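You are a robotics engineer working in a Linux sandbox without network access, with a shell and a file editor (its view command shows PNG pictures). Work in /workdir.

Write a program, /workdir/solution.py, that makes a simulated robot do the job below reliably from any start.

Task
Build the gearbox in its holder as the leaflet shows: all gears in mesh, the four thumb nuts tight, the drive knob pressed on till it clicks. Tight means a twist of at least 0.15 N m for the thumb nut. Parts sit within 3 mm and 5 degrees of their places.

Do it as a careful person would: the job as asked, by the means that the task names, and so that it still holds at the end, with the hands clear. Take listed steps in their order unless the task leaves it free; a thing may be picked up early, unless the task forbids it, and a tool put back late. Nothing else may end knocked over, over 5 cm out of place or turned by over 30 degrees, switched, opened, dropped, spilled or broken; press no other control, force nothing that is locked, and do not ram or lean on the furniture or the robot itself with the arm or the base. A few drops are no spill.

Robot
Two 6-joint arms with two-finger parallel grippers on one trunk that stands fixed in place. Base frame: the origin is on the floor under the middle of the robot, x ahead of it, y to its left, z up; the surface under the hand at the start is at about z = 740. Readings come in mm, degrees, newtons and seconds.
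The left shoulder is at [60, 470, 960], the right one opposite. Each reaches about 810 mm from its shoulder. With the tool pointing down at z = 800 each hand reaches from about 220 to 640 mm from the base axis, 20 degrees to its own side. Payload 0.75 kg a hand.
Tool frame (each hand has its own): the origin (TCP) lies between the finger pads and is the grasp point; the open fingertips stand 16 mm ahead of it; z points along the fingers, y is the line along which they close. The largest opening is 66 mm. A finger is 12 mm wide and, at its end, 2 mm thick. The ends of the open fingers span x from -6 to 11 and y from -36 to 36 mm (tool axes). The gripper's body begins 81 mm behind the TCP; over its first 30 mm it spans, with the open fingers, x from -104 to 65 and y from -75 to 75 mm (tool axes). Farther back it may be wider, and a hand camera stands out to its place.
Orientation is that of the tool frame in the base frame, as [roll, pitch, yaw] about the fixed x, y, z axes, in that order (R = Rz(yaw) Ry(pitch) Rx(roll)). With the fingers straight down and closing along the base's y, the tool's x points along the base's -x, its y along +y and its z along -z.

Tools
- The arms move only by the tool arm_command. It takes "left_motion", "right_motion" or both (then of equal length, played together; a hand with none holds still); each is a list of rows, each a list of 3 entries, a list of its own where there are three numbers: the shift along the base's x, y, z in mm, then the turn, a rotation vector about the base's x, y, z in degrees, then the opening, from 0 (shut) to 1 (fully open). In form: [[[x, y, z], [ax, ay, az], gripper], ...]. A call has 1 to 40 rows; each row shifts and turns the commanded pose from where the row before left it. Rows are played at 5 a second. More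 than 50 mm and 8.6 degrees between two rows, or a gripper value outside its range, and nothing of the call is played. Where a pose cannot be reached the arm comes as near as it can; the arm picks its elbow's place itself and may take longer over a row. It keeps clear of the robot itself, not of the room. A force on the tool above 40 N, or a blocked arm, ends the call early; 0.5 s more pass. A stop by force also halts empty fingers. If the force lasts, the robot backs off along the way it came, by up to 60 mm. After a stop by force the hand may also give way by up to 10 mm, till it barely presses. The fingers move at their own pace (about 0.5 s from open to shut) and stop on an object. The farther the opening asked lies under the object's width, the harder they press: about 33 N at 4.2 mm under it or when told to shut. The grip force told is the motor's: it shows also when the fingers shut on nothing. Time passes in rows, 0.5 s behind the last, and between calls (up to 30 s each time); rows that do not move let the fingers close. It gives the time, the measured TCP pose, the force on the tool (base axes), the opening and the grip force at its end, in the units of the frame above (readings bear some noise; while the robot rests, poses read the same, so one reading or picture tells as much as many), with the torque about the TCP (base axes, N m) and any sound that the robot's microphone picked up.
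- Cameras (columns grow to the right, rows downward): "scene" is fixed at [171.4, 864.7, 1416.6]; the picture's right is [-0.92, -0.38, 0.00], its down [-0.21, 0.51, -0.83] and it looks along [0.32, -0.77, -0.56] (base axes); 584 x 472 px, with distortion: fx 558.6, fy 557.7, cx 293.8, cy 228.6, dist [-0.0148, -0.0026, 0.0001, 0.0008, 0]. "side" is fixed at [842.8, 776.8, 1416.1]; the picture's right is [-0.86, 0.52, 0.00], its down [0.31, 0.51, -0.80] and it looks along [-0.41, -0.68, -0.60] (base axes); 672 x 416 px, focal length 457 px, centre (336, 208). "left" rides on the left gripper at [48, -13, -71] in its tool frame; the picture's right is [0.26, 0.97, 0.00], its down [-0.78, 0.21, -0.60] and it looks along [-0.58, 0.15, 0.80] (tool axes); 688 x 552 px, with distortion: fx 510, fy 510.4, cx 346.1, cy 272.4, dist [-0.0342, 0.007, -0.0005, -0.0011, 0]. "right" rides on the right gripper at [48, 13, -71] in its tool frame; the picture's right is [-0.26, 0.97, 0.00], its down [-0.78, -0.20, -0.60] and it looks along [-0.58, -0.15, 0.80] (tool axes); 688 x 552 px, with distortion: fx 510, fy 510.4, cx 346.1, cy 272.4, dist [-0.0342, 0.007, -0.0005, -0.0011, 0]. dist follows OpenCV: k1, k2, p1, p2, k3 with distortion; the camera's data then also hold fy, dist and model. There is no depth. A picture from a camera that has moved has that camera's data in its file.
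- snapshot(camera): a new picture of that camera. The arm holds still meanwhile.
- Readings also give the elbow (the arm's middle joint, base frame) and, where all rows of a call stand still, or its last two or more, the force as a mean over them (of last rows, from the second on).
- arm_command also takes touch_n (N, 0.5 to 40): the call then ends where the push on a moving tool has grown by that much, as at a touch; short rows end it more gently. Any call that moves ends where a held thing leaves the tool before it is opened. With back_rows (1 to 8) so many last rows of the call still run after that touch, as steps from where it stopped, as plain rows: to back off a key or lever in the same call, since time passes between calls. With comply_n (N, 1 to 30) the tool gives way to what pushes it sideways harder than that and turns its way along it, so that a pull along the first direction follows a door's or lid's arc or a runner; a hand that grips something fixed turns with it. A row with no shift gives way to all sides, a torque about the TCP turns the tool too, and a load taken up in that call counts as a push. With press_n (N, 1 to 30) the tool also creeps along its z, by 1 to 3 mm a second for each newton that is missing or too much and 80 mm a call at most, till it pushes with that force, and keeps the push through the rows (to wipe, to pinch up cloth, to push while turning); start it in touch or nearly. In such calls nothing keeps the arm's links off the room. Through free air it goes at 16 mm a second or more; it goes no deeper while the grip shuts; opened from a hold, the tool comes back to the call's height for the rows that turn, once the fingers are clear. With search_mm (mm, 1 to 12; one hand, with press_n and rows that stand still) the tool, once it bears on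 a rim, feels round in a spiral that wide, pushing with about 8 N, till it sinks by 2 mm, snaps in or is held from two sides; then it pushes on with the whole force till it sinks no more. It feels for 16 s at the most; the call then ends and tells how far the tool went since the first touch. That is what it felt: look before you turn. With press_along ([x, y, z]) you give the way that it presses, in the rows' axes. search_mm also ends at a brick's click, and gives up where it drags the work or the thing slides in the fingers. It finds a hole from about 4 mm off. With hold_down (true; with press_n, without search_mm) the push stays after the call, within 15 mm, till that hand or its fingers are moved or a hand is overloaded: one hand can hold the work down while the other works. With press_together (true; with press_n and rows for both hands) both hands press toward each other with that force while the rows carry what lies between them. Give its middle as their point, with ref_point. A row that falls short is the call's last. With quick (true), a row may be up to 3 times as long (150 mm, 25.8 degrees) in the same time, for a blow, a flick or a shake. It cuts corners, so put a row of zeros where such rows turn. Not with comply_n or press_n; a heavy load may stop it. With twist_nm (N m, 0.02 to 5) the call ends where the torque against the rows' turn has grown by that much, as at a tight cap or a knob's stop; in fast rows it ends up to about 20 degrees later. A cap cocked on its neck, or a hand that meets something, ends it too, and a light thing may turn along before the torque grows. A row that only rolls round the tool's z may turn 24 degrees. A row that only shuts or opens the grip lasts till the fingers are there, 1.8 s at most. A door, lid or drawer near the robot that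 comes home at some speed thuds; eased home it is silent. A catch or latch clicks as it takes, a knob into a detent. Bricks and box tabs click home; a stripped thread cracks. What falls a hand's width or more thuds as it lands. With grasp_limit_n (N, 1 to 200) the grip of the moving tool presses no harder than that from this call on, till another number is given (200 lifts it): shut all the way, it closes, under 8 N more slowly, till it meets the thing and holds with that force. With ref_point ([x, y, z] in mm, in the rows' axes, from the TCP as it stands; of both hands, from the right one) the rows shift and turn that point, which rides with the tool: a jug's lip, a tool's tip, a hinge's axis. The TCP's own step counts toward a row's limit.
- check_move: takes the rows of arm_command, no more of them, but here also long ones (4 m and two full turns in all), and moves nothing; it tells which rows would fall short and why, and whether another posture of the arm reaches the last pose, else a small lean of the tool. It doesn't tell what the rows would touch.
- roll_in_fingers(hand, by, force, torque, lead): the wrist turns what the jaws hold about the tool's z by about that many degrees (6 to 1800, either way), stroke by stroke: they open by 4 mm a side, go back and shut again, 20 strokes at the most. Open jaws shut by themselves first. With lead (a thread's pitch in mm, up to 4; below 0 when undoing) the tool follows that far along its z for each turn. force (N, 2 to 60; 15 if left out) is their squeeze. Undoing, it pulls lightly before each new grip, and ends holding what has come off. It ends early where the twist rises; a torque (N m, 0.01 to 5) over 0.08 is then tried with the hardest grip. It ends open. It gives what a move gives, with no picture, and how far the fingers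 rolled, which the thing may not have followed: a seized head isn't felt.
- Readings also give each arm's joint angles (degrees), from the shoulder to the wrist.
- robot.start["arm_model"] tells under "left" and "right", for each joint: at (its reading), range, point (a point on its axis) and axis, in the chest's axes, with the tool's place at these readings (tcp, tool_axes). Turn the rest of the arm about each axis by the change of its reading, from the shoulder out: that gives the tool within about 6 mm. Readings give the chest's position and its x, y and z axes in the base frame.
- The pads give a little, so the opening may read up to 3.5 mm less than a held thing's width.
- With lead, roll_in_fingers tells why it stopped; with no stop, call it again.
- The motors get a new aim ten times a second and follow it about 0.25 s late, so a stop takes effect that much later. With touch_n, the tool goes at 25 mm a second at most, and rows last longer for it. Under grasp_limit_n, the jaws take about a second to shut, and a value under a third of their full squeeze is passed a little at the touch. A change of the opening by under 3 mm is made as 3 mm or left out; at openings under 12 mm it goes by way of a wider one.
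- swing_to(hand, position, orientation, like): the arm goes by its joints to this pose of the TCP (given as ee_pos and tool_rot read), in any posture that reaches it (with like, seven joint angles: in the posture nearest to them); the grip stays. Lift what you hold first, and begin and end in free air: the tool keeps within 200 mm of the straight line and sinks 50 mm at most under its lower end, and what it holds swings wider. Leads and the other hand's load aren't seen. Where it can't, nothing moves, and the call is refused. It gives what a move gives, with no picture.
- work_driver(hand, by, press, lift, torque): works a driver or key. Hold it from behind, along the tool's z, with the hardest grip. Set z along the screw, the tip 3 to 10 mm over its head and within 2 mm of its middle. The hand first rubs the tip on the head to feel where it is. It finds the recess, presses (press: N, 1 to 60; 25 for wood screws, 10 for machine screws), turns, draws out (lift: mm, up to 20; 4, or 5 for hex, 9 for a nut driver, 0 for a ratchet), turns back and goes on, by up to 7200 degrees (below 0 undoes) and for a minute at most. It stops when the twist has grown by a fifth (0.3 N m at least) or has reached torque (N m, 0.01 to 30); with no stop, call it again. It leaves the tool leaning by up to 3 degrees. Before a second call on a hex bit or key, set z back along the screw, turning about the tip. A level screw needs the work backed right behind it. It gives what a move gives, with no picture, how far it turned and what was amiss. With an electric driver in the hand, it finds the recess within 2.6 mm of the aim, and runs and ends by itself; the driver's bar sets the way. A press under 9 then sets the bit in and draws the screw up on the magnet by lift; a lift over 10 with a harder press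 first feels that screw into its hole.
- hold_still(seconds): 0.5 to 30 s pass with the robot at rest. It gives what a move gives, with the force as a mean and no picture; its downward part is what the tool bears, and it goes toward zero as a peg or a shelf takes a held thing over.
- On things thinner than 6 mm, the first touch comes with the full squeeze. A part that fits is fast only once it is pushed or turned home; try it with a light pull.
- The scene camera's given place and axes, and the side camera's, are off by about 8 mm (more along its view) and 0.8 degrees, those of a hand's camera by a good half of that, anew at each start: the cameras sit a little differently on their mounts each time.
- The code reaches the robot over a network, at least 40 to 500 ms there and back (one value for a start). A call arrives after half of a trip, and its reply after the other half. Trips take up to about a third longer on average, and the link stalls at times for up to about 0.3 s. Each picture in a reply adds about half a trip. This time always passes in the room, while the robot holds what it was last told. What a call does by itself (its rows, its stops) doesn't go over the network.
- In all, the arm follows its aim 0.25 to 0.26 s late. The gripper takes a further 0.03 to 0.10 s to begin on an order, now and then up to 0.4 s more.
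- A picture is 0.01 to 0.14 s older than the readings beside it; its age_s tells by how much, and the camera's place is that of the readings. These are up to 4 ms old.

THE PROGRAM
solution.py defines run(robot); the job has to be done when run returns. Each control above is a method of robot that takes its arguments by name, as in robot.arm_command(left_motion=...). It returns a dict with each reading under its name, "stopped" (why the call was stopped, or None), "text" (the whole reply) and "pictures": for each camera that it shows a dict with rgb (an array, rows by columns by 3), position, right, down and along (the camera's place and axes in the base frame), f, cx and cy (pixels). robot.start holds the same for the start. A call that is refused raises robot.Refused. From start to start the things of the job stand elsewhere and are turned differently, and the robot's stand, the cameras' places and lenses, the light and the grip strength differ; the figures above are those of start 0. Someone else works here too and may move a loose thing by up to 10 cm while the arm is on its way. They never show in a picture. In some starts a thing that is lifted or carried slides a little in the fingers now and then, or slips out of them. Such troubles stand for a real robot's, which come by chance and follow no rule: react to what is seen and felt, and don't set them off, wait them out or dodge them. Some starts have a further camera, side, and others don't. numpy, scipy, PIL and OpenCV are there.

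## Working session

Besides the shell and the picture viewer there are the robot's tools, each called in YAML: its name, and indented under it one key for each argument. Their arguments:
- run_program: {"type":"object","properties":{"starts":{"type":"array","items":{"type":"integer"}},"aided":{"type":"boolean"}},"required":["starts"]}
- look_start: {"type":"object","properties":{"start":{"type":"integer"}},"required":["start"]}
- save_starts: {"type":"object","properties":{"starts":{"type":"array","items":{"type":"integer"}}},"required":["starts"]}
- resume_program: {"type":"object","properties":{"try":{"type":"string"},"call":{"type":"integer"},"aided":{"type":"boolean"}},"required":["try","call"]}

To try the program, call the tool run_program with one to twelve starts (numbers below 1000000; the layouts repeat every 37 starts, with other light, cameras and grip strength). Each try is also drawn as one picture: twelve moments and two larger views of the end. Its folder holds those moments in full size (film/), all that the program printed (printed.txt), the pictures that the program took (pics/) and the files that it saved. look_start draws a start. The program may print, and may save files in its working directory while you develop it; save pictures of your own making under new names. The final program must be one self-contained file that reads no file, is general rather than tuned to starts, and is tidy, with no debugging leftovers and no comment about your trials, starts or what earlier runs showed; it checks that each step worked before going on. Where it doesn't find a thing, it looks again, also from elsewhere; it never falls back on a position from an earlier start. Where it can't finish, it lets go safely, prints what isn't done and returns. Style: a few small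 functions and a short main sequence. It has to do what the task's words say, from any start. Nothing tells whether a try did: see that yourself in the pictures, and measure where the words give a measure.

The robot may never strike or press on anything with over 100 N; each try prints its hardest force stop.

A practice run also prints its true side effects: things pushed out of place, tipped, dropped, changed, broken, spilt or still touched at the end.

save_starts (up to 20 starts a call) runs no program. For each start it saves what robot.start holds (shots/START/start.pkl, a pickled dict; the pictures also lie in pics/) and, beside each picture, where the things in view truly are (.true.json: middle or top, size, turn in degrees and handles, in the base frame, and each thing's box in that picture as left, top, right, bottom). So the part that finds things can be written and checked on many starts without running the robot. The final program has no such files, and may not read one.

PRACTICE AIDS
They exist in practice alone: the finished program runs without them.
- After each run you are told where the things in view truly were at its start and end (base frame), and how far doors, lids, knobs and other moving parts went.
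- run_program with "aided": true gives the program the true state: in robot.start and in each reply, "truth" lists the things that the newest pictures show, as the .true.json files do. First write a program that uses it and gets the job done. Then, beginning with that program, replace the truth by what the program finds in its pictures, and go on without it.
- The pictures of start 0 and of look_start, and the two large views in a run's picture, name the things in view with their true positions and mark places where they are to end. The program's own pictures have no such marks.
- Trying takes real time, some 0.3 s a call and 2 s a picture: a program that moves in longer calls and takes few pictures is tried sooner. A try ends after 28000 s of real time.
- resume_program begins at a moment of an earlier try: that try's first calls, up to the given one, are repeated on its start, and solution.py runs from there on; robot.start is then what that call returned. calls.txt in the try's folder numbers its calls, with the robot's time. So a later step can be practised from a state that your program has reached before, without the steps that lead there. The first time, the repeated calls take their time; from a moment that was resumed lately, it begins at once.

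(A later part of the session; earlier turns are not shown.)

```bash
cd /workdir/dev; cat parts.py plan.py
```

```text
from arm import *

TABLE, BASE, PLATE = 740.0, 744.2, 754.2
STUDS = 35.355 * np.array([(1, 1), (-1, 1), (-1, -1), (1, -1)])
STUD_TOP, SHAFT_TOP = 84.2, 99.7
PAD = np.array([3.2, 0, 13])
PINS = 24 * np.array([(1, 0), (-0.5, 0.866), (-0.5, -0.866)])


def plate_shape():
    """The base plate with its studs, from the middle of its top."""
    m = Shape()
    for s in (-1, 1):
        m.line((50.1 * s, -45, 0), (50.1 * s, 45, 0), 30)
        m.line((-45, 50.1 * s, 0), (45, 50.1 * s, 0), 30)
    for x, y in STUDS:
        m.wall(2.9, 2, STUD_TOP - 4, x, y, 20)
        m.tube(2.9, 0, STUD_TOP - 3, x, y)
        m.circle(1.9, STUD_TOP, x, y, 12)
        m.circle(2.9, 0, x, y, 12)
    m.circle(12.3, 0)
    m.box(50.1, 50.1, -10, 0)
    return m


def holder_shape():
    """The base plate in its holder."""
    m = plate_shape()
    for s in (-1, 1):
        m.line((64.9 * s, -68, -10), (64.9 * s, 68, -10), 20)
        m.line((-58, 74.9 * s, -10), (58, 74.9 * s, -10), 20)
    for x, y in np.sign(STUDS):
        m.circle(3.95, -9.55, 57.07 * x, 67.08 * y, 12)
    m.box(64.9, 74.9, -13, -10)
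    return m


def loft(*levels):
    """Corners of a solid from its levels, each a z with the spans along x and y."""
    return np.array([(x, y, z) for z, *span in levels for x in span[:2] for y in span[2:]], float)


def finger_corners(width, side):
    """Corners of one finger in the tool's frame."""
    corners = loft((16.3, -1, 8.4, -0.1, 1.5), (-18, -23.4, 14.7, 3.5, 17.3), (-35, -30, 18, 5.2, 26), (-75, -32, 25, 5.2, 28))
    return (corners + (0, width / 2, 0)) * (1, side, 1)


def fingers_shape(width):
    m = Shape()
    for side in (-1, 1):
        m.hull(finger_corners(width, side))
    return m


def skin(corners):
    """Points about 5 mm apart on the faces of a solid, given as four corners for each of its levels."""
    rings = corners.reshape(-1, 4, 3)[:, [0, 1, 3, 2]]
    faces = [rings[0]] + [(a[k - 1], a[k], b[k], b[k - 1]) for a, b in zip(rings, rings[1:]) for k in range(4)]
    points = []
    for a, b, c, d in faces:
        for u in np.linspace(0, 1, int(np.linalg.norm(c - d) / 5) + 2):
            points.append(np.linspace(a + u * (b - a), d + u * (c - d), int(np.linalg.norm(d - a) / 5) + 2))
    return np.vstack(points)


FINGER_SKIN = np.vstack([skin(finger_corners(0, 1)), skin(loft((-35, 15, 19, 6, 27), (-46, 15, 30, 6, 28), (-56, 15, 29, 6, 28)))])
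RAIL = loft((-70, -20, 16, -76, 76), (-96, -23, 19, -76, 76))
WRIST = loft((-90, -30, 26, -33, 33), (-200, -30, 30, -30, 30))
CAMERA = loft((-63, 38, 47, 2, 24), (-69, 28, 57, 0, 26), (-80, 17, 65, 0, 26), (-93, 17, 55, -4, 22))
BRACKET = loft((-98, -106, -25, -24, 24), (-140, -106, -25, -24, 24))
BODY_SKIN = np.vstack([skin(solid) for solid in (RAIL, WRIST, CAMERA, BRACKET)])


def hand_skin(*openings):
    """Points on the right hand, with its fingers at each of these openings; the left hand is its mirror image."""
    return np.vstack([BODY_SKIN] + [(FINGER_SKIN + (0, w / 2, 0)) * (1, side, 1) for w in openings for side in (-1, 1)])


def clearance(points, posts):
    """How near the points come to upright cylinders (x, y, radius, top)."""
    posts = posts[(posts[:, :2] + posts[:, 2:3] + 20 > points[:, :2].min(0)).all(1) &
                  (posts[:, :2] - posts[:, 2:3] - 20 < points[:, :2].max(0)).all(1)]
    points = points[points[:, 2] < posts[:, 3].max(initial=0) + 20]
    side = np.hypot(points[:, :1] - posts[:, 0], points[:, 1:2] - posts[:, 1]) - posts[:, 2]
    return np.maximum(side, points[:, 2:] - posts[:, 3]).min(initial=20)


def room_for(arm, T, hand, posts):
    return clearance(apply(T, hand * (1, -arm.side, 1)), posts)


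def carrier_shape(disc, planets=0):
    """A carrier's disc and pins, with so many planets on them."""
    m = Shape()
    m.drum(28.9, disc - 7.1, disc, n=60)
    for x, y in PINS[planets:]:
        m.pin(disc, disc + 19.55, x, y)
    for x, y in PINS[:planets]:
        m.drum(7.47, disc + 12.1, disc + 21.1, x, y, 4.12)
        m.tube(13, disc, disc + 12, x, y)
    return m


def output_shape():
    m = carrier_shape(26.15)
    m.drum(12, 0, 8.6)
    m.drum(16, 8.6, 19)
    return m


def middle_shape():
    m = carrier_shape(28.8)
    m.gear(12.5)
    m.tube(7, 12.5, 21.7)
    return m


def planet_shape():
    m = Shape()
    m.gear(12.1)
    m.drum(7.47, 12.1, 21.1, bore=4.12)
    m.circle(4.12, 0, n=20)
    return m


def shaft_shape(foot):
    m = Shape()
    m.pin(foot, 52.5)
    return m


def sun_shape():
    m = shaft_shape(22.7)
    m.gear(12.9)
    m.drum(6.9, 12.9, 22.7)
    return m


def housing_shape(height, bore):
    m = Shape()
    m.drum(44, 0, height, n=80)
    m.tubes[0] = (0, 0, 44, bore, 0, height)
    for x, y in STUDS:
        m.drum(6.97, 0, height, x, y, 3.29, 24)
    return m


def ring_shape():
    m = housing_shape(29.5, 38.7)
    m.circle(38.7, 0, n=60)
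    for k in range(36):
        for s in (-1, 1):
            m.line(*apply(turn(z=10 * k), [(35, 0.62 * s, 29.5), (38.5, 1.7 * s, 29.5)]), 2)
    return m


def cover_shape():
    m = housing_shape(15.8, 0)
    m.drum(15.95, 15.8, 25.8, bore=11.95, n=40)
    m.circle(5.9, 19.2, n=20)
    return m


def bearing_shape():
    m = Shape()
    m.drum(10.97, 0, 7, bore=4.34)
    m.circle(9.41, 7)
    m.circle(6.03, 7, n=24)
    return m


def nut_shape():
    m = Shape()
    m.circle(11, 14)
    m.circle(3.31, 14, n=26)
    m.circle(11.3, 4.3)
    m.wall(11.3, 4.3, 14)
    m.tube(11, 4.3, 14, bore=3.31)
    m.drum(6.5, 0, 4.3, n=24)
    m.circle(3.73, 0, n=20)
    return m


def knob_shape():
    m = Shape()
    m.drum(24.05, 7.8, 19.8, n=60)
    m.drum(12, 0, 7.8)
    m.circle(4.05, 0, n=20)
    return m


class Part:
    """One kind of part, upright, from the middle of its foot.

    colour: limits of hue, saturation and brightness (the table's is 1). period: the turn after which it looks
    the same, 0 if round. posts: upright cylinders (x, y, radius, top) that hold it, the first being its body.
    grip: the width between the pads, and the height of the fingertips. tilts: those at which it lies when fallen over.
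    lever: the radius at which its turn has to fit. girth and waist: the width and the height of its widest place."""

    def __init__(self, name, count, shape, colour, period, posts, grip, tilts=(), feet=(TABLE,)):
        self.name, self.count, self.shape, self.colour, self.period, self.feet = name, count, shape, colour, period, feet
        self.posts, (self.width, self.tips), self.tilts = np.array(posts, float), grip, tilts
        self.girth, self.waist = self.posts[self.posts[:, 2].argmax(), 2:] * (2, 1) - (0, 3.5)
        self.radius, self.height = (np.hypot(*self.posts[:, :2].T) + self.posts[:, 2]).max(), self.posts[:, 3].max()
        self.lever = {0: 2, 90: 50}.get(period, 13)

    def yaws(self, step):
        return np.arange(0, self.period or 1, step)

    def copies(self):
        """The turns that leave the part as it is."""
        return [turn(z=a) for a in np.arange(0, 360, self.period or 10)]

    def grips(self, lean):
        """Poses of the tool, from the part, in which it can be gripped at this lean."""
        lowest = 3.3 * np.cos(np.radians(lean)) + 5.2 * np.sin(np.radians(lean))
        tool = shift(z=self.tips + lowest) @ leaning(0, lean) @ shift(*-PAD)
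        if self is RING:
            return [turn(z=a) @ shift(39.3) @ turn(z=b) @ tool for a in (-15, -5, 5, 15) for b in (-90, 90)]
        if self in CARRIERS:
            return [shift(*PINS[0]) @ turn(z=a) @ tool for a in range(80, 281, 10)]
        return [turn(z=a) @ tool for a in self.yaws(10)]

    def firm_grips(self, lean):
        """The grips that close along a carrier's radius, so that a push on its gear cannot tip it in the fingers."""
        return [grip for grip in self.grips(lean) if abs(grip[0, 1]) > 0.97]

    def corner_grips(self, lean):
        """Grips for a small part in a corner: the wide open hand stands to one side of it, and one finger draws it in."""
        aside, tool = (66 - self.width) / 2 - 4.5, shift(z=-self.tips) @ self.grips(lean)[0]
        return [turn(z=a) @ shift(0, side * aside, self.tips + 0.6) @ turn(x=-side * cant) @ tool
                for side in (-1, 1) for cant in (0, 6) for a in np.arange(0, self.period or 10, 2.5)]

    def lowest(self, T):
        return min(apply(T, self.shape.points)[:, 2].min(), T[2, 3])

    def resting(self, T):
        """This pose, raised or lowered so that the part rests on the table."""
        return shift(z=TABLE - self.lowest(T)) @ T

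    def posts_at(self, T):
        tops = apply(T, np.c_[self.posts[:, :2], self.posts[:, 3]])
        return np.c_[tops[:, :2], self.posts[:, 2], tops[:, 2]]


HOLDER = holder_shape()
ORANGE = (14, 29, 0.63, 1, 0.5, 9)
OUTPUT = Part('output carrier', 1, output_shape(), ORANGE, 120,
              [(0, 0, 29, 26.2)] + [(x, y, 3.9, 45.7) for x, y in PINS], (7.8, 33), (48, 124, 180))
MIDDLE = Part('middle carrier', 1, middle_shape(), (208, 236, 0.5, 1, 0.3, 9), 120,
              [(0, 0, 29, 28.8)] + [(x, y, 3.9, 48.4) for x, y in PINS], (7.8, 35.5), (55, 125, 180))
RING = Part('ring gear', 2, ring_shape(), (-30, 330, 0, 0.27, 0.36, 1.3), 90,
            [(0, 0, 44, 29.5)] + [(x, y, 7, 29.5) for x, y in STUDS], (9.4, 19))
PLANET = Part('planet gear', 6, planet_shape(), (41, 60, 0.7, 1, 0.3, 9), 30,
              [(0, 0, 7.5, 21.1), (0, 0, 13.6, 12.1)], (15, 13.6), (90, 120, 180))
SUN = Part('sun gear', 1, sun_shape(), (-15, 13, 0.62, 1, 0.2, 9), 30,
           [(0, 0, 3.9, 52.5), (0, 0, 7, 22.7), (0, 0, 13.6, 13)], (7.8, 30), (104,))
COVER = Part('cover', 1, cover_shape(), (155, 195, 0.45, 1, 0.15, 9), 90,
             [(0, 0, 16, 25.8), (0, 0, 44, 15.8)] + [(x, y, 7, 15.8) for x, y in STUDS], (31.9, 17.3))
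BEARING = Part('ball bearing', 1, bearing_shape(), (208, 240, 0.33, 1, 0.3, 9), 0, [(0, 0, 11, 7)], (22, 2), feet=(TABLE + 16, TABLE))
NUT = Part('thumb nut', 4, nut_shape(), (-30, 330, 0, 0.5, 0, 0.5), 0, [(0, 0, 11, 14)], (22, 4.8), (90, 180))
KNOB = Part('drive knob', 1, knob_shape(), ORANGE, 0, [(0, 0, 24.3, 19.8)], (48.3, 9), (90, 180))
PARTS = (OUTPUT, MIDDLE, RING, PLANET, SUN, COVER, BEARING, NUT, KNOB)
GEARS, SMALL, CARRIERS = (MIDDLE, PLANET, SUN), (PLANET, SUN, NUT), (OUTPUT, MIDDLE)
from cell import *

LEANS = (0, 8, 15, 20, 25, 30, 35, 40, 45, 50, 55)


def rate(arm, T, hand, posts):
    """Merit of a tool pose: clear of the posts, well within reach, and with the wrist little twisted."""
    swing = abs(arm.swing(T))
    strain = np.inf if swing > 145 else arm.strain(T)
    if strain < np.inf:
        strain = max(strain, arm.strain(shift(z=max(0, PLATE + 135 - T[2, 3])) @ T))
    if strain == np.inf or apply(T, BODY_SKIN)[:, 2].min() < TABLE + 6:
        return -np.inf
    room = room_for(arm, T, hand, posts)
    return -np.inf if room < 1 else -24 / min(room, 14) - strain - (swing / 60) ** 2


def best_pose(arm, poses, hand, posts):
    return max(((rate(arm, T, hand, posts), T) for T in poses), key=lambda pair: pair[0])


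def best_stroke(arm, poses, hand, posts):
    """Merit and poses of the best clockwise stroke, given tool poses 10 degrees apart all round a nut."""
    merits = np.array([rate(arm, T, hand, posts) for T in poses])
    strokes = [np.arange(k, k - n, -1) for k in range(len(poses)) for n in range(7, 24, 2)]
    merit, stroke = max(((merits[stroke].min() + len(stroke) / 3 - 4.5, stroke) for stroke in strokes), key=lambda pair: pair[0])
    return min(merit, -1.7), [poses[k] for k in stroke]


def choose_grip(cell, arm, thing, goals):
    """Merit, tool pose for taking the thing, and the pose in which the thing is then set down."""
    part, here, there = thing.part, cell.posts(thing, thing.pose), cell.posts(thing, goals[0])
    wide, narrow = (hand_skin(part.width, min(part.width + more, 66)) for more in (14, 7))
    inside = cell.is_over_gearbox(goals[0])
    ways = [(lean, 0, part.firm_grips if part is MIDDLE and inside else part.grips, wide) for lean in LEANS]
    if part in SMALL and not inside:
        ways += [(lean, 8, part.corner_grips, hand_skin(part.width, 40, 66)) for lean in np.arange(22.5, 58, 2.5)]
    own = part.posts[1:] if part is RING else part.posts[2:]
    best = (-np.inf, None, None)
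    for lean, cost, grips, hand in ways:
        cost += lean / 12 + max(lean - 35, 0) / 3
        for grip in grips(lean):
            if -3.4 - cost < best[0] or part in (RING, OUTPUT, MIDDLE) and clearance(apply(grip, wide), own) < 3:
                continue
            take, pick = best_pose(arm, [thing.pose @ copy @ grip for copy in part.copies()], hand, here)
            if take - 1.7 - cost > best[0]:
                places = [goal @ copy @ grip for goal in goals for copy in part.copies()]
                if part is NUT and inside:
                    put, (place, *_) = best_stroke(arm, places, narrow, there)
                else:
                    put, place = best_pose(arm, places, narrow, there)
                if take + put - cost > best[0]:
                    best = (take + put - cost, pick, place @ inv(pick) @ thing.pose)
    return best


def free_places(cell, thing):
    """Places on the table with room round them, those first that both arms reach best."""
    others = np.array([(*other.pose[:2, 3], other.part.radius) for other in cell.things if other is not thing] +
                      [(*cell.stand, 35)] * (cell.stand is not None))
    places = []
    for x in range(310 + int(thing.part.radius), 620, 15):
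        for y in range(-360, 361, 15):
            beside = np.maximum(np.abs(apply(inv(cell.holder), (x, y, PLATE))[:2]) - (65, 75), 0)
            room = min(np.linalg.norm(beside), (np.hypot(others[:, 0] - x, others[:, 1] - y) - others[:, 2]).min()) - thing.part.radius
            if room > 12:
                places.append((np.hypot(x - 60, abs(y) + 470) - 3 * min(room, 40), x, y))
    return [shift(x, y, TABLE) for _, x, y in sorted(places)]


def choose_tipping(cell, arm, thing):
    """As choose_grip, for a fallen thing: it is taken by its widest place and set down upright, or so that it can be next time."""
    part, tilt, top = thing.part, tilt_of(thing.pose), np.degrees(np.arctan2(*thing.pose[1::-1, 2]))
    hand, posts = hand_skin(part.girth, min(part.girth + 14, 66)), cell.posts(thing)

    def tools(points, headings):
        for heading, lean in product(headings, range(-45, 66, 5)):
            merit, T = best_pose(arm, [shift(*point) @ leaning(heading, lean) @ shift(*-PAD) for point in points], hand, posts)
            if merit > -np.inf:
                yield merit - (lean / 35) ** 2, T

    def worth(T):
        if tilt_of(T) < 17:
            return -tilt_of(T) / 4
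        rests = any(abs(tilt_of(T) - rest) < 4 for rest in part.tilts if rest < min(tilt + 10, 160))
        return -12 - tilt_of(T) / 15 if rests and T[0, 2] < -0.3 else -np.inf

    middle = apply(thing.pose, (0, 0, part.waist)).clip((-np.inf, -np.inf, TABLE + 8))
    places = sorted((apply(T, (0, 0, part.waist)) for T in free_places(cell, thing)), key=lambda place: np.linalg.norm(place - middle))
    picks, puts = tools([middle], top + np.arange(0, 360, 180 if tilt < 160 else 30)), tools(places[:300:50], range(0, 360, 30))
    ways = ((take + put, pick, place @ inv(pick) @ thing.pose) for (take, pick), (put, place) in product(picks, puts))
    merit, pick, goal = max(((merit + worth(T), pick, T) for merit, pick, T in ways), key=lambda way: way[0], default=(-np.inf, None, None))
    return (merit, pick, part.resting(goal)) if merit > -np.inf else (merit, None, None)


def will_be_hemmed_in(cell, thing):
    """Whether the finished gearbox would leave no good grip on a loose thing."""
    part = thing.part
    hand, posts = hand_skin(part.width, min(part.width + 14, 66)), np.r_[cell.posts(thing), cell.posts_to_come()]
    poses = (thing.pose @ copy @ grip for lean in LEANS[:-2] for grip in part.grips(lean) for copy in part.copies())
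    return 0 < thing.pose[0, 3] - cell.holder[0, 3] < 200 and not any(rate(arm, T, hand, posts) > -7 for T in poses for arm in cell.arms)


def choose_clearing(cell):
    """Arm, thing and goals for moving a thing aside that will be hemmed in and can be taken now; else None."""
    best = (-np.inf, None)
    for thing in cell.things:
        if not thing.built and not cell.is_over_gearbox(thing.pose) and will_be_hemmed_in(cell, thing):
            stops = [place @ turn(z=a) for place in free_places(cell, thing)[:150:6] for a in thing.part.yaws(30)]
            for arm in cell.arms:
                merit, _, stop = choose_grip(cell, arm, thing, stops)
                if merit > best[0]:
                    best = (merit, (arm, thing, [shift(*stop[:3, 3]) @ turn(z=a) for a in thing.part.yaws(15)]))
    return best[1]


def choose_way(cell, things, goals):
    """Arm, thing and goals for the next pick: these goals if they can be reached well, else a place on the way."""
    merit, arm, thing = max(((choose_grip(cell, arm, thing, goals)[0], arm, thing) for thing in things for arm in cell.arms),
                            key=lambda way: way[0])
    best = (merit, arm, thing, goals)
    if merit > -13:
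        return best[1:]
    places = free_places(cell, things[0])[:60:6]
    tries = [(thing, place) for place in places for thing in things]
    for count, (thing, place) in enumerate(tries):
        stops = [place @ turn(z=a) for a in thing.part.yaws(15)]
        (first, _, stop), arm = max(((choose_grip(cell, arm, thing, stops), arm) for arm in cell.arms), key=lambda way: way[0][0])
        if first > -np.inf:
            now, thing.pose = thing.pose, stop
            second = max(choose_grip(cell, arm, thing, goals)[0] for arm in cell.arms)
            thing.pose = now
            if min(first, second) - 3 > best[0]:
                best = (min(first, second) - 3, arm, thing, [stop])
        if best[0] > -14 - count / 2:
            break
    if best[0] == -np.inf:
        raise Unfinished(f'no way was found to take the {things[0].part.name} to its place')
    return best[1:]
```

```bash
cd /workdir/dev; cat cell.py
```

```text
from arm import *
from parts import *

ERROR_SPREAD = np.array([1.5, 1, 1, 4, 3, 3, 4, 4, 4, 0.3, 0.3, 0.3, 8, 5, 3, 0.35, 0.35])
STANDING, FALLEN, CASING = (10, 10, 1.0, 0.2, 0.2, 10), (1.5, 1.5, 1.5, 4, 4, 10), (1, 1, 0.5, 0.1, 0.1, 0.4)
CORE_IN_VIEW, CORE_AT_REST, CORE_STIRRED = (1.5, 1.5, 0.1, 0.1, 0.1, 5), (0.4, 0.4, 0.4, 0.1, 0.1, 0.1), (0.4, 0.4, 0.4, 0.1, 0.1, 1.5)
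WOOD = (24, 42, 0.35, 0.75, 0.3, 9)
SWEEP = ((15, 260, -30), (12, 440, -10), (-8, 440, -10), (-15, 260, -30), (-28, 440, -10),
         (-42, 270, -30), (-48, 440, -12), (-66, 400, -22), (-68, 270, -30))
HOLDER_VIEWS = ((0, 0, 0, 280), (-15, 0, 0, 260), (0, -30, 0, 240), (15, 0, -30, 220), (30, -30, 0, 230),
                (32, 0, 0, 200), (30, 30, 0, 230), (15, 0, 30, 220), (0, 30, 0, 240), (0, 0, 60, 320), (0, 0, -60, 320))
PLATFORM = (185 - 1e5, 0, 1e5, 833)


class Unfinished(Exception):
    pass


class View(Picture):
    """A hand camera's picture, with the posture in which it was taken."""

    def __init__(self, arm):
        super().__init__(arm.look())
        self.arm, self.q = arm, arm.q
        self.fingers, self.hsv = (fingers_shape(arm.width), inv(arm.mount)), None
        hidden = np.zeros(self.rgb.shape[:2], np.uint8)
        for side in (-1, 1):
            corners = finger_corners(arm.width, side)
            corners[12:] = (corners[8:12] + corners[12:]) / 2
            cv2.fillConvexPoly(hidden, cv2.convexHull(self.project(apply(inv(arm.mount), corners)).astype(np.int32)), 1)
        self.clear = cv2.dilate(hidden, np.ones((9, 9))) == 0

    @property
    def camera(self):
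        return self.arm.pose_at(self.q) @ self.arm.mount

    def on_level(self, uv, z):
        """Where the rays through these pixels meet the level z."""
        C = self.camera
        rays = self.rays(uv) @ C[:3, :3].T
        return C[:3, 3] + rays * (z - C[2, 3]) / np.minimum(rays[:, 2:], -0.05)

    def mask(self, colour):
        """The pixels of this colour, leaving out the hand's own fingers."""
        if self.hsv is None:
            self.hsv = cv2.cvtColor(self.smooth / 255, cv2.COLOR_RGB2HSV)
            self.hsv[..., 0] = (self.hsv[..., 0] + 30) % 360 - 30
            wood = cv2.inRange(self.hsv, (24, 0.35, 0.15), (42, 0.68, 1)) > 0
            self.hsv[..., 2] /= np.percentile(self.hsv[wood, 2], 60) if wood.any() else 0.6
        return (cv2.inRange(self.hsv, colour[0::2], colour[1::2]) > 0) & self.clear

    def shows(self, colour, T, radius):
        """How much of a circle round this pose has the colour."""
        ring = Shape()
        ring.circle(radius, 0)
        uv = self.project(apply(inv(self.camera) @ T, ring.points)).astype(int).clip(0, self.size - 1)
        return self.mask(colour)[uv[:, 1], uv[:, 0]].mean()

    def match(self, shape, guesses, reach, spread, others=()):
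        """Best fit near these poses (base frame): the pose, the share of edge matched, and the share in view."""
        C = inv(self.camera)
        others = [self.fingers] + [(other, C @ T) for other, T in others]
        starts = self.search(shape, [C @ T for T in guesses], reach, others)[:3]
        fits = [self.fit(shape, T, spread, others, (5, 3, 2, 2), prior=C @ self.settle(inv(C) @ T, guesses[0])) for _, T in starts]
        if not fits:
            return guesses[0], 0.0, 0.0
        T, share, _ = max(fits, key=lambda fit: fit[1])
        eye = inv(T)[:3, 3]
        return inv(C) @ T, share, len(self.outline(shape, T, others)[0]) / (~shape.hides(shape.samples(eye)[0], eye)).sum()

    def match_fallen(self, part, guesses, reach, level, others=()):
        """As match, for a part that lies at this level in an attitude near one of the guesses."""
        def ground(T):
            sight = T[:3, 3] - self.camera[:3, 3]
            return shift(*sight * (level - part.lowest(T)) / sight[2]) @ T

        C, finds = inv(self.camera), [(guesses[0], 0.0, 0.0)]
        for _, T in self.search(part.shape, [C @ ground(T) for T in guesses], reach, [self.fingers])[:4]:
            T = inv(C) @ T
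            for _ in range(3):
                T, share, seen = self.match(part.shape, [ground(T)], 2, FALLEN, others)
            finds.append((ground(T), share, seen))
        return max(finds, key=lambda find: find[1])

    def settle(self, T, like):
        """T moved along its line of sight to the height of the other pose, and tilted as that is."""
        eye = self.camera[:3, 3]
        place = eye + (T[:3, 3] - eye) * (like[2, 3] - eye[2]) / (T[2, 3] - eye[2])
        return frame(place, (like @ turn(z=yaw_of(inv(like) @ T)))[:3, :3])

    def onto_axis(self, T, seat):
        """T moved along its line of sight to where that passes the upright through the seat."""
        sight = self.camera[:3, 3] - T[:3, 3]
        return shift(*sight * ((seat - T)[:2, 3] @ sight[:2]) / (sight[:2] @ sight[:2])) @ T

    def spots(self, part, foot, holder, known):
        """Middle of each patch on the table that has the part's colour and size, away from the known places."""
        height = 10 if part is SUN else 0.7 * part.posts[0, 3]
        mask = cv2.morphologyEx(self.mask(part.colour).astype(np.uint8), cv2.MORPH_CLOSE, np.ones((3, 3)))
        if part is NUT:  # as dark as the holder's base
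            base = apply(inv(self.camera) @ holder, loft((-15, -67, 67, -77, 77), (-10, -67, 67, -77, 77)))
            cv2.fillConvexPoly(mask, cv2.convexHull(self.project(base).astype(np.int32)), 0)
        for pixels in blobs(cv2.morphologyEx(mask, cv2.MORPH_OPEN, np.ones((2, 2)))):
            (x, y), radius = cv2.minEnclosingCircle(self.on_level(pixels, foot + height)[:, :2].astype(np.float32))
            if not 0.6 * part.radius < radius < 1.25 * part.radius + 12 or not within_reach(x, y) or \
                    any(np.hypot(x - T[0, 3], y - T[1, 3]) < part.radius for T in known):
                continue
            on_base = foot == TABLE and part.radius < 15 and (np.abs(apply(inv(holder), (x, y, 0))[:2]) < (65, 75)).all()
            if on_base or self.shows(WOOD, shift(x, y, TABLE), part.radius + (10 if foot == TABLE else 33)) > 0.3:
                yield np.array([x, y, foot + height]), BASE if on_base else foot

    def make_out(self, part, middle, level, tilts):
        """Merit and pose of the part at a spot: it stands at this level, or lies there at one of the tilts."""
        guesses = [shift(*middle[:2], level) @ turn(z=a) for a in part.yaws(max(part.period / 18, 5))]
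        T, share, seen = self.match(part.shape, guesses, 8 + part.radius / 3, STANDING)
        finds = [(share * (seen > 0.7 and abs(T[2, 3] - level) < 5), share * seen, upright(T))]
        for tilt in tilts if finds[0][0] < 0.87 else ():
            guesses = [shift(*middle) @ turn(z=a) @ turn(y=tilt) @ turn(z=b) @ shift(z=-part.waist)
                       for a in range(0, 360 if tilt < 180 else 1, 15) for b in part.yaws(15)]
            T, share, seen = self.match_fallen(part, guesses, 30, level)
            if seen > 0.7 and self.shows(part.colour, T @ shift(z=part.waist - 1), 0.4 * part.girth) > 0.5:
                finds.append((share - 0.03, share * seen + 0.1, T))
        self.finds = finds  # dev
        share, merit, T = max(finds, key=lambda find: find[0])
        return merit * (share > 0.5), T


def within_reach(x, y):
    return x > 150 and np.hypot(x - 60, abs(y) - 470) < 800


def blobs(mask, least=30):
    count, labels, stats, _ = cv2.connectedComponentsWithStats(mask.astype(np.uint8))
    return [np.argwhere(labels == k)[:, ::-1] for k in range(1, count) if stats[k, cv2.CC_STAT_AREA] >= least]


class Thing:
    """A part as last seen: on the table, or built in."""

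    def __init__(self, part, pose):
        self.part, self.shape, self.pose, self.built = part, part.shape, pose, False

    @property
    def has_fallen(self):
        return tilt_of(self.pose) > 20


class Cell:
    """The two arms and what is known of the table."""

    def __init__(self, robot):
        self.arms = [Arm(robot, 'left'), Arm(robot, 'right')]
        self.holder, self.sightings, self.things, self.stand, self.busy = None, [], [], None, None
        self.casing, self.core, self.load, self.unseen, self.surveyed = plate_shape(), None, None, 0, False

    def park(self, arm):
        arm.move(shift(z=max(0, 960 - arm.pose[2, 3])) @ arm.pose, shift(*arm.shoulder[:2], 1010) @ shift(270) @ leaning(0, 0))
        arm.anchored = False

    def use(self, arm):
        """Get the other arm out of this one's way."""
        for other in self.arms:
            if other is not arm and other.name == self.busy:
                self.park(other)
        self.busy = arm.name

    def sweep(self, arm, swing=0):
        """Pictures of this arm's half of the table."""
        views = []
        self.use(arm)
        arm.move(shift(z=max(0, 960 - arm.pose[2, 3])) @ arm.pose, settle=False)
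        for bearing, reach, lean in SWEEP:
            arm.move(shift(*arm.shoulder[:2], 1010) @ turn(z=arm.side * bearing + swing) @ shift(reach) @ leaning(0, lean), opening=66)
            views.append(View(arm))
        return views

    def spot_holder(self, views):
        """The holder's pose as the best of these pictures shows it, or None."""
        best, pose = 170, None
        for view in views:
            red, blue = view.smooth[..., 0], view.smooth[..., 2]
            white = ((blue > 0.7 * red) & (blue > 1.6 * np.median(blue))).astype(np.uint8)
            for pixels in blobs(cv2.morphologyEx(white, cv2.MORPH_OPEN, np.ones((13, 13))), 2000):
                (x, y), size, yaw = cv2.minAreaRect(view.on_level(pixels[::7], PLATE)[:, :2].astype(np.float32))
                if 75 < min(size) and max(size) < 135:
                    guesses = [inv(view.camera) @ shift(x, y, PLATE + z) @ turn(z=yaw + a + b)
                               for z in (-20, 0, 20) for a in (0, 90) for b in (-5, 0, 5)]
                    T, share = self.fit_holder(view, guesses, 30)[:2]
                    merit = share ** 2 * len(view.outline(HOLDER, T, [view.fingers])[0])
                    if merit > best:
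                        best, pose = merit, upright(view.camera @ T)
        return pose

    def fit_holder(self, view, guesses, reach):
        fits = [view.fit(HOLDER, T, (20, 20, 20, 5, 5, 5), [view.fingers], (10, 8, 6, 4, 3, 2, 2))
                for _, T in view.search(HOLDER, guesses, reach, [view.fingers])[:3]]
        return max(fits, key=lambda fit: fit[1], default=(np.eye(4), 0.0, None))

    def view_pose(self, arm, point, lean, swing, roll, distance, floor):
        """Tool pose from which the camera looks at the point, as near as the arm gets."""
        R = leaning(arm.bearing(point) + swing, lean) @ turn(z=roll)
        T = shift(*(point - apply(R @ arm.mount, (0, 0, distance)))) @ R
        T[2, 3] = max(T[2, 3], floor)
        for _ in range(60):
            if solve_joints(inv(arm.foot) @ T)[1] > 585:
                T[:2, 3] -= 0.01 * (T[:2, 3] - arm.shoulder[:2])
        return T

    def calibrate(self, arm):
        """Look at the holder from many sides, and learn the arm's errors from what is seen."""
        seen = 0
        self.use(arm)
        for lean, swing, roll, distance in HOLDER_VIEWS:
            arm.move(self.view_pose(arm, apply(self.holder, (0, 0, 35)), lean, swing, roll, distance, PLATE + 145))
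            view = View(arm)
            guesses = [inv(view.camera) @ self.holder @ shift(z=z) @ turn(z=a)
                       for z in ((-20, -10, 0, 10, 20) if seen < 4 else (0,)) for a in ((-6, -3, 0, 3, 6) if seen < 4 else (0,))]
            T, share, info = self.fit_holder(view, guesses, 110 if seen < 4 else 30)
            if share > 0.62:
                seen += 1
                self.add_sighting(view, T, info)
                self.adjust()
        return seen >= 7

    def add_sighting(self, view, T, info):
        spread = np.linalg.inv(info) + np.diag(np.square([0.15, 0.15, 0.15, 0.04, 0.04, 0.04]))
        self.sightings.append((view.arm, view.q, T, np.linalg.cholesky(np.linalg.inv(spread)).T))

    def adjust(self):
        """The arms' errors and the holder's place that agree best with all sightings."""
        def misses(x):
            self.holder = shift(x[0], x[1], PLATE) @ turn(z=x[2])
            for arm, errors in zip(self.arms, x[3:].reshape(2, -1)):
                arm.set_errors(errors)
            return np.array([W @ twist(inv(arm.pose_at(q) @ arm.mount @ T) @ self.holder) for arm, q, T, W in self.sightings])

        x = np.concatenate([self.holder[:2, 3], [yaw_of(self.holder)]] + [arm.errors for arm in self.arms])
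        hold = np.diag(np.r_[0, 0, 0, np.tile(1 / ERROR_SPREAD ** 2, 2)])
        for _ in range(2):
            miss = misses(x)
            J = np.stack([(misses(x + 1e-3 * e) - miss) / 1e-3 for e in np.eye(len(x))], 2)
            weight = np.ones(len(miss))
            for _ in range(8):
                step = -np.linalg.solve(np.einsum('n,nij,nik->jk', weight, J, J) + hold,
                                        np.einsum('n,nij,ni->j', weight, J, miss) + hold @ x)
                weight = 1 / (1 + ((miss + J @ step) ** 2).sum(1) / 25)
            x = x + step
        return misses(x)

    def missing(self, part):
        return part.count - sum(thing.part is part for thing in self.things)

    def note(self, views, least=0.7):
        """Add the parts that these pictures show well and that are not known yet; gives the doubtful finds."""
        doubtful = []
        for part in filter(self.missing, PARTS):
            known = [thing.pose for thing in self.things]
            found = [view.make_out(part, *spot, part.tilts * self.surveyed)
                     for view in views for foot in part.feet for spot in view.spots(part, foot, self.holder, known)]
            for merit, T in sorted(found, key=lambda find: -find[0]):
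                say('  found', part.name, '%.2f' % merit, T[:3, 3], 'tilt %.0f' % tilt_of(T)) if self.surveyed else 0  # dev
                if merit < least:
                    doubtful += [(part, T)] * (merit > 0)
                elif self.missing(part) and self.is_free(T[:2, 3], part.radius / 2):
                    self.things.append(Thing(part, T))
                    if part is BEARING and T[2, 3] > TABLE + 8:
                        self.stand = T[:2, 3]
        return doubtful

    def find(self, views):
        """Note what these pictures show, with a closer look at doubtful finds; gives whether all parts are known."""
        for part, T in self.note(views):
            if self.missing(part) and self.is_free(T[:2, 3], part.radius / 2):
                say('  closer', part.name, T[:3, 3])  # dev
                self.note([self.watch(self.arm_near(T), T[:3, 3], 220)], 0.66)
        return not any(map(self.missing, PARTS))

    def arm_near(self, T):
        return min(self.arms, key=lambda arm: np.linalg.norm(arm.shoulder - T[:3, 3]))

    def is_free(self, place, radius):
        return np.abs(apply(inv(self.holder), (*place, PLATE))[:2]).max() > 50 + radius and \
            all(np.linalg.norm(place - thing.pose[:2, 3]) > radius + 0.8 * thing.part.radius for thing in self.things)

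    def is_over_gearbox(self, T):
        return np.abs((inv(self.holder) @ T)[:2, 3]).max() < 60

    def posts(self, but=None, at=None):
        """All that stands up from the table, as upright cylinders; for work at the gearbox, not its wide bodies."""
        posts = [(*apply(self.holder, (x, y, 0))[:2], 3, PLATE + STUD_TOP) for x, y in STUDS]
        posts += [(*apply(self.holder, (x, y, 0))[:2], 29, PLATE) for x in (-30, 30) for y in (-30, 30)] + [PLATFORM]
        bearing, inside = but is not None and but.part is BEARING, at is not None and self.is_over_gearbox(at)
        if self.stand is not None and not bearing:
            posts += [(*self.stand, 35, TABLE + 6), (*self.stand, 7, TABLE + 23)]
        for thing in self.things:
            if thing is not but:
                posts += [post for post in thing.part.posts_at(thing.pose)
                          if not (thing.built and inside) or post[2] < 12 or post[3] > PLATE + 80 and not bearing]
        return np.array(posts)

    def posts_to_come(self):
        """The finished gearbox, as upright cylinders."""
        posts = [(0, 0, 44, 76), (0, 0, 16, 86), (0, 0, 4, SHAFT_TOP)] + [(x, y, 11, 92) for x, y in STUDS]
        return np.array([(*apply(self.holder, (x, y, 0))[:2], radius, PLATE + top) for x, y, radius, top in posts])

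    def on_core(self, T):
        """This pose, shifted to the axis or the pin of the loose core that is nearest."""
        places = apply(self.core.pose, [(x, y, 0) for x, y in ((0, 0), *PINS)])[:, :2]
        return frame((*places[np.linalg.norm(places - T[:2, 3], axis=1).argmin()], T[2, 3]), T[:3, :3])

    def around(self, thing, T):
        """Shapes and poses of what may hide part of a thing at this pose."""
        near = [(other.part.shape, other.pose) for other in self.things
                if other is not thing and np.linalg.norm(other.pose[:2, 3] - T[:2, 3]) < 100]
        return near + [(HOLDER, self.holder)]

    def register(self, view, spread=CORE_IN_VIEW):
        """The small shift at which this picture shows the gearbox; its loose core's pose is brought up to date within spread."""
        C = inv(view.camera)
        others = [view.fingers] + ([(self.load.part.shape, C @ self.load.pose)] if self.load else [])
        T, share, _ = view.fit(self.casing, C @ self.holder, CASING, others, (8, 6, 4, 3, 2, 2), about=shift(z=50))
        error = inv(C) @ T @ inv(self.holder) if share > 0.58 else np.eye(4)
        self.unseen = self.unseen + 1 if share < 0.35 else 0
        if self.unseen > 3:
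            raise Unfinished('the gearbox no longer sits in its holder')
        say('  casing', twist(shift(z=-50) @ inv(self.holder) @ inv(C) @ T @ shift(z=50)), 'share %.2f' % share, len(view.outline(self.casing, T, others)[0]))  # dev
        LOG[-1].setdefault('fits', []).append((self.casing, T))  # dev
        if self.core:
            C = C @ error
            others += [(self.casing, C @ self.holder)] + [(t.shape, C @ t.pose) for t in self.things if t.built and t.part is BEARING]
            T, share, _ = view.fit(self.core.shape, C @ self.core.pose, spread, others, (10, 8, 6, 4, 3, 2, 2))
            say('  core', twist(inv(self.core.pose) @ inv(C) @ T), twist(inv(self.holder) @ inv(C) @ T), 'share %.2f' % share, len(view.outline(self.core.shape, T, others)[0]))  # dev
            LOG[-1]['fits'].append((self.core.shape, T))  # dev
            if share > 0.55 and np.hypot(*(inv(C) @ T - self.holder)[:2, 3]) < 2.5:
                self.core.pose = shift(*(inv(C) @ T)[:2, 3], self.core.pose[2, 3]) @ turn(z=yaw_of(inv(C) @ T))
        return error

    def watch(self, arm, point, distance=190, swing=0):
        """A picture of the point from above, with the hand clear of everything."""
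        self.use(arm)
        lean = np.clip((np.linalg.norm(point[:2] - arm.shoulder[:2]) - 640) / 4, 0, 25) - np.clip((330 - point[0]) / 3, 0, 30)
        T, posts = self.view_pose(arm, point, lean, swing, 0, distance, TABLE + 70), self.posts()
        while room_for(arm, T, hand_skin(66), posts) < 18:
            T = self.view_pose(arm, point, lean, swing, 0, distance, T[2, 3] + 10)
        self.travel(arm, T, opening=66)
        return View(arm)

    def travel(self, arm, T, hang=20, **options):
        """Go straight to the pose if the way is clear, else up, over and down; hang is how far the load reaches down."""
        high = PLATE + 112 + hang
        A = arm.pose
        hand, posts = hand_skin(arm.opening, options.get('opening', arm.opening)), self.posts()
        if self.load is None and all(room_for(arm, U, hand, posts) > 10 for U in arm.path(A, T, 12)):
            return arm.move(T, speed=25, **options)
        if A[2, 3] < high - 3:
            arm.move(shift(z=high - A[2, 3]) @ A, speed=25, settle=False)
        return arm.move(*[shift(z=high - T[2, 3]) @ T][:int(T[2, 3] < high - 3)], T, **options)
```

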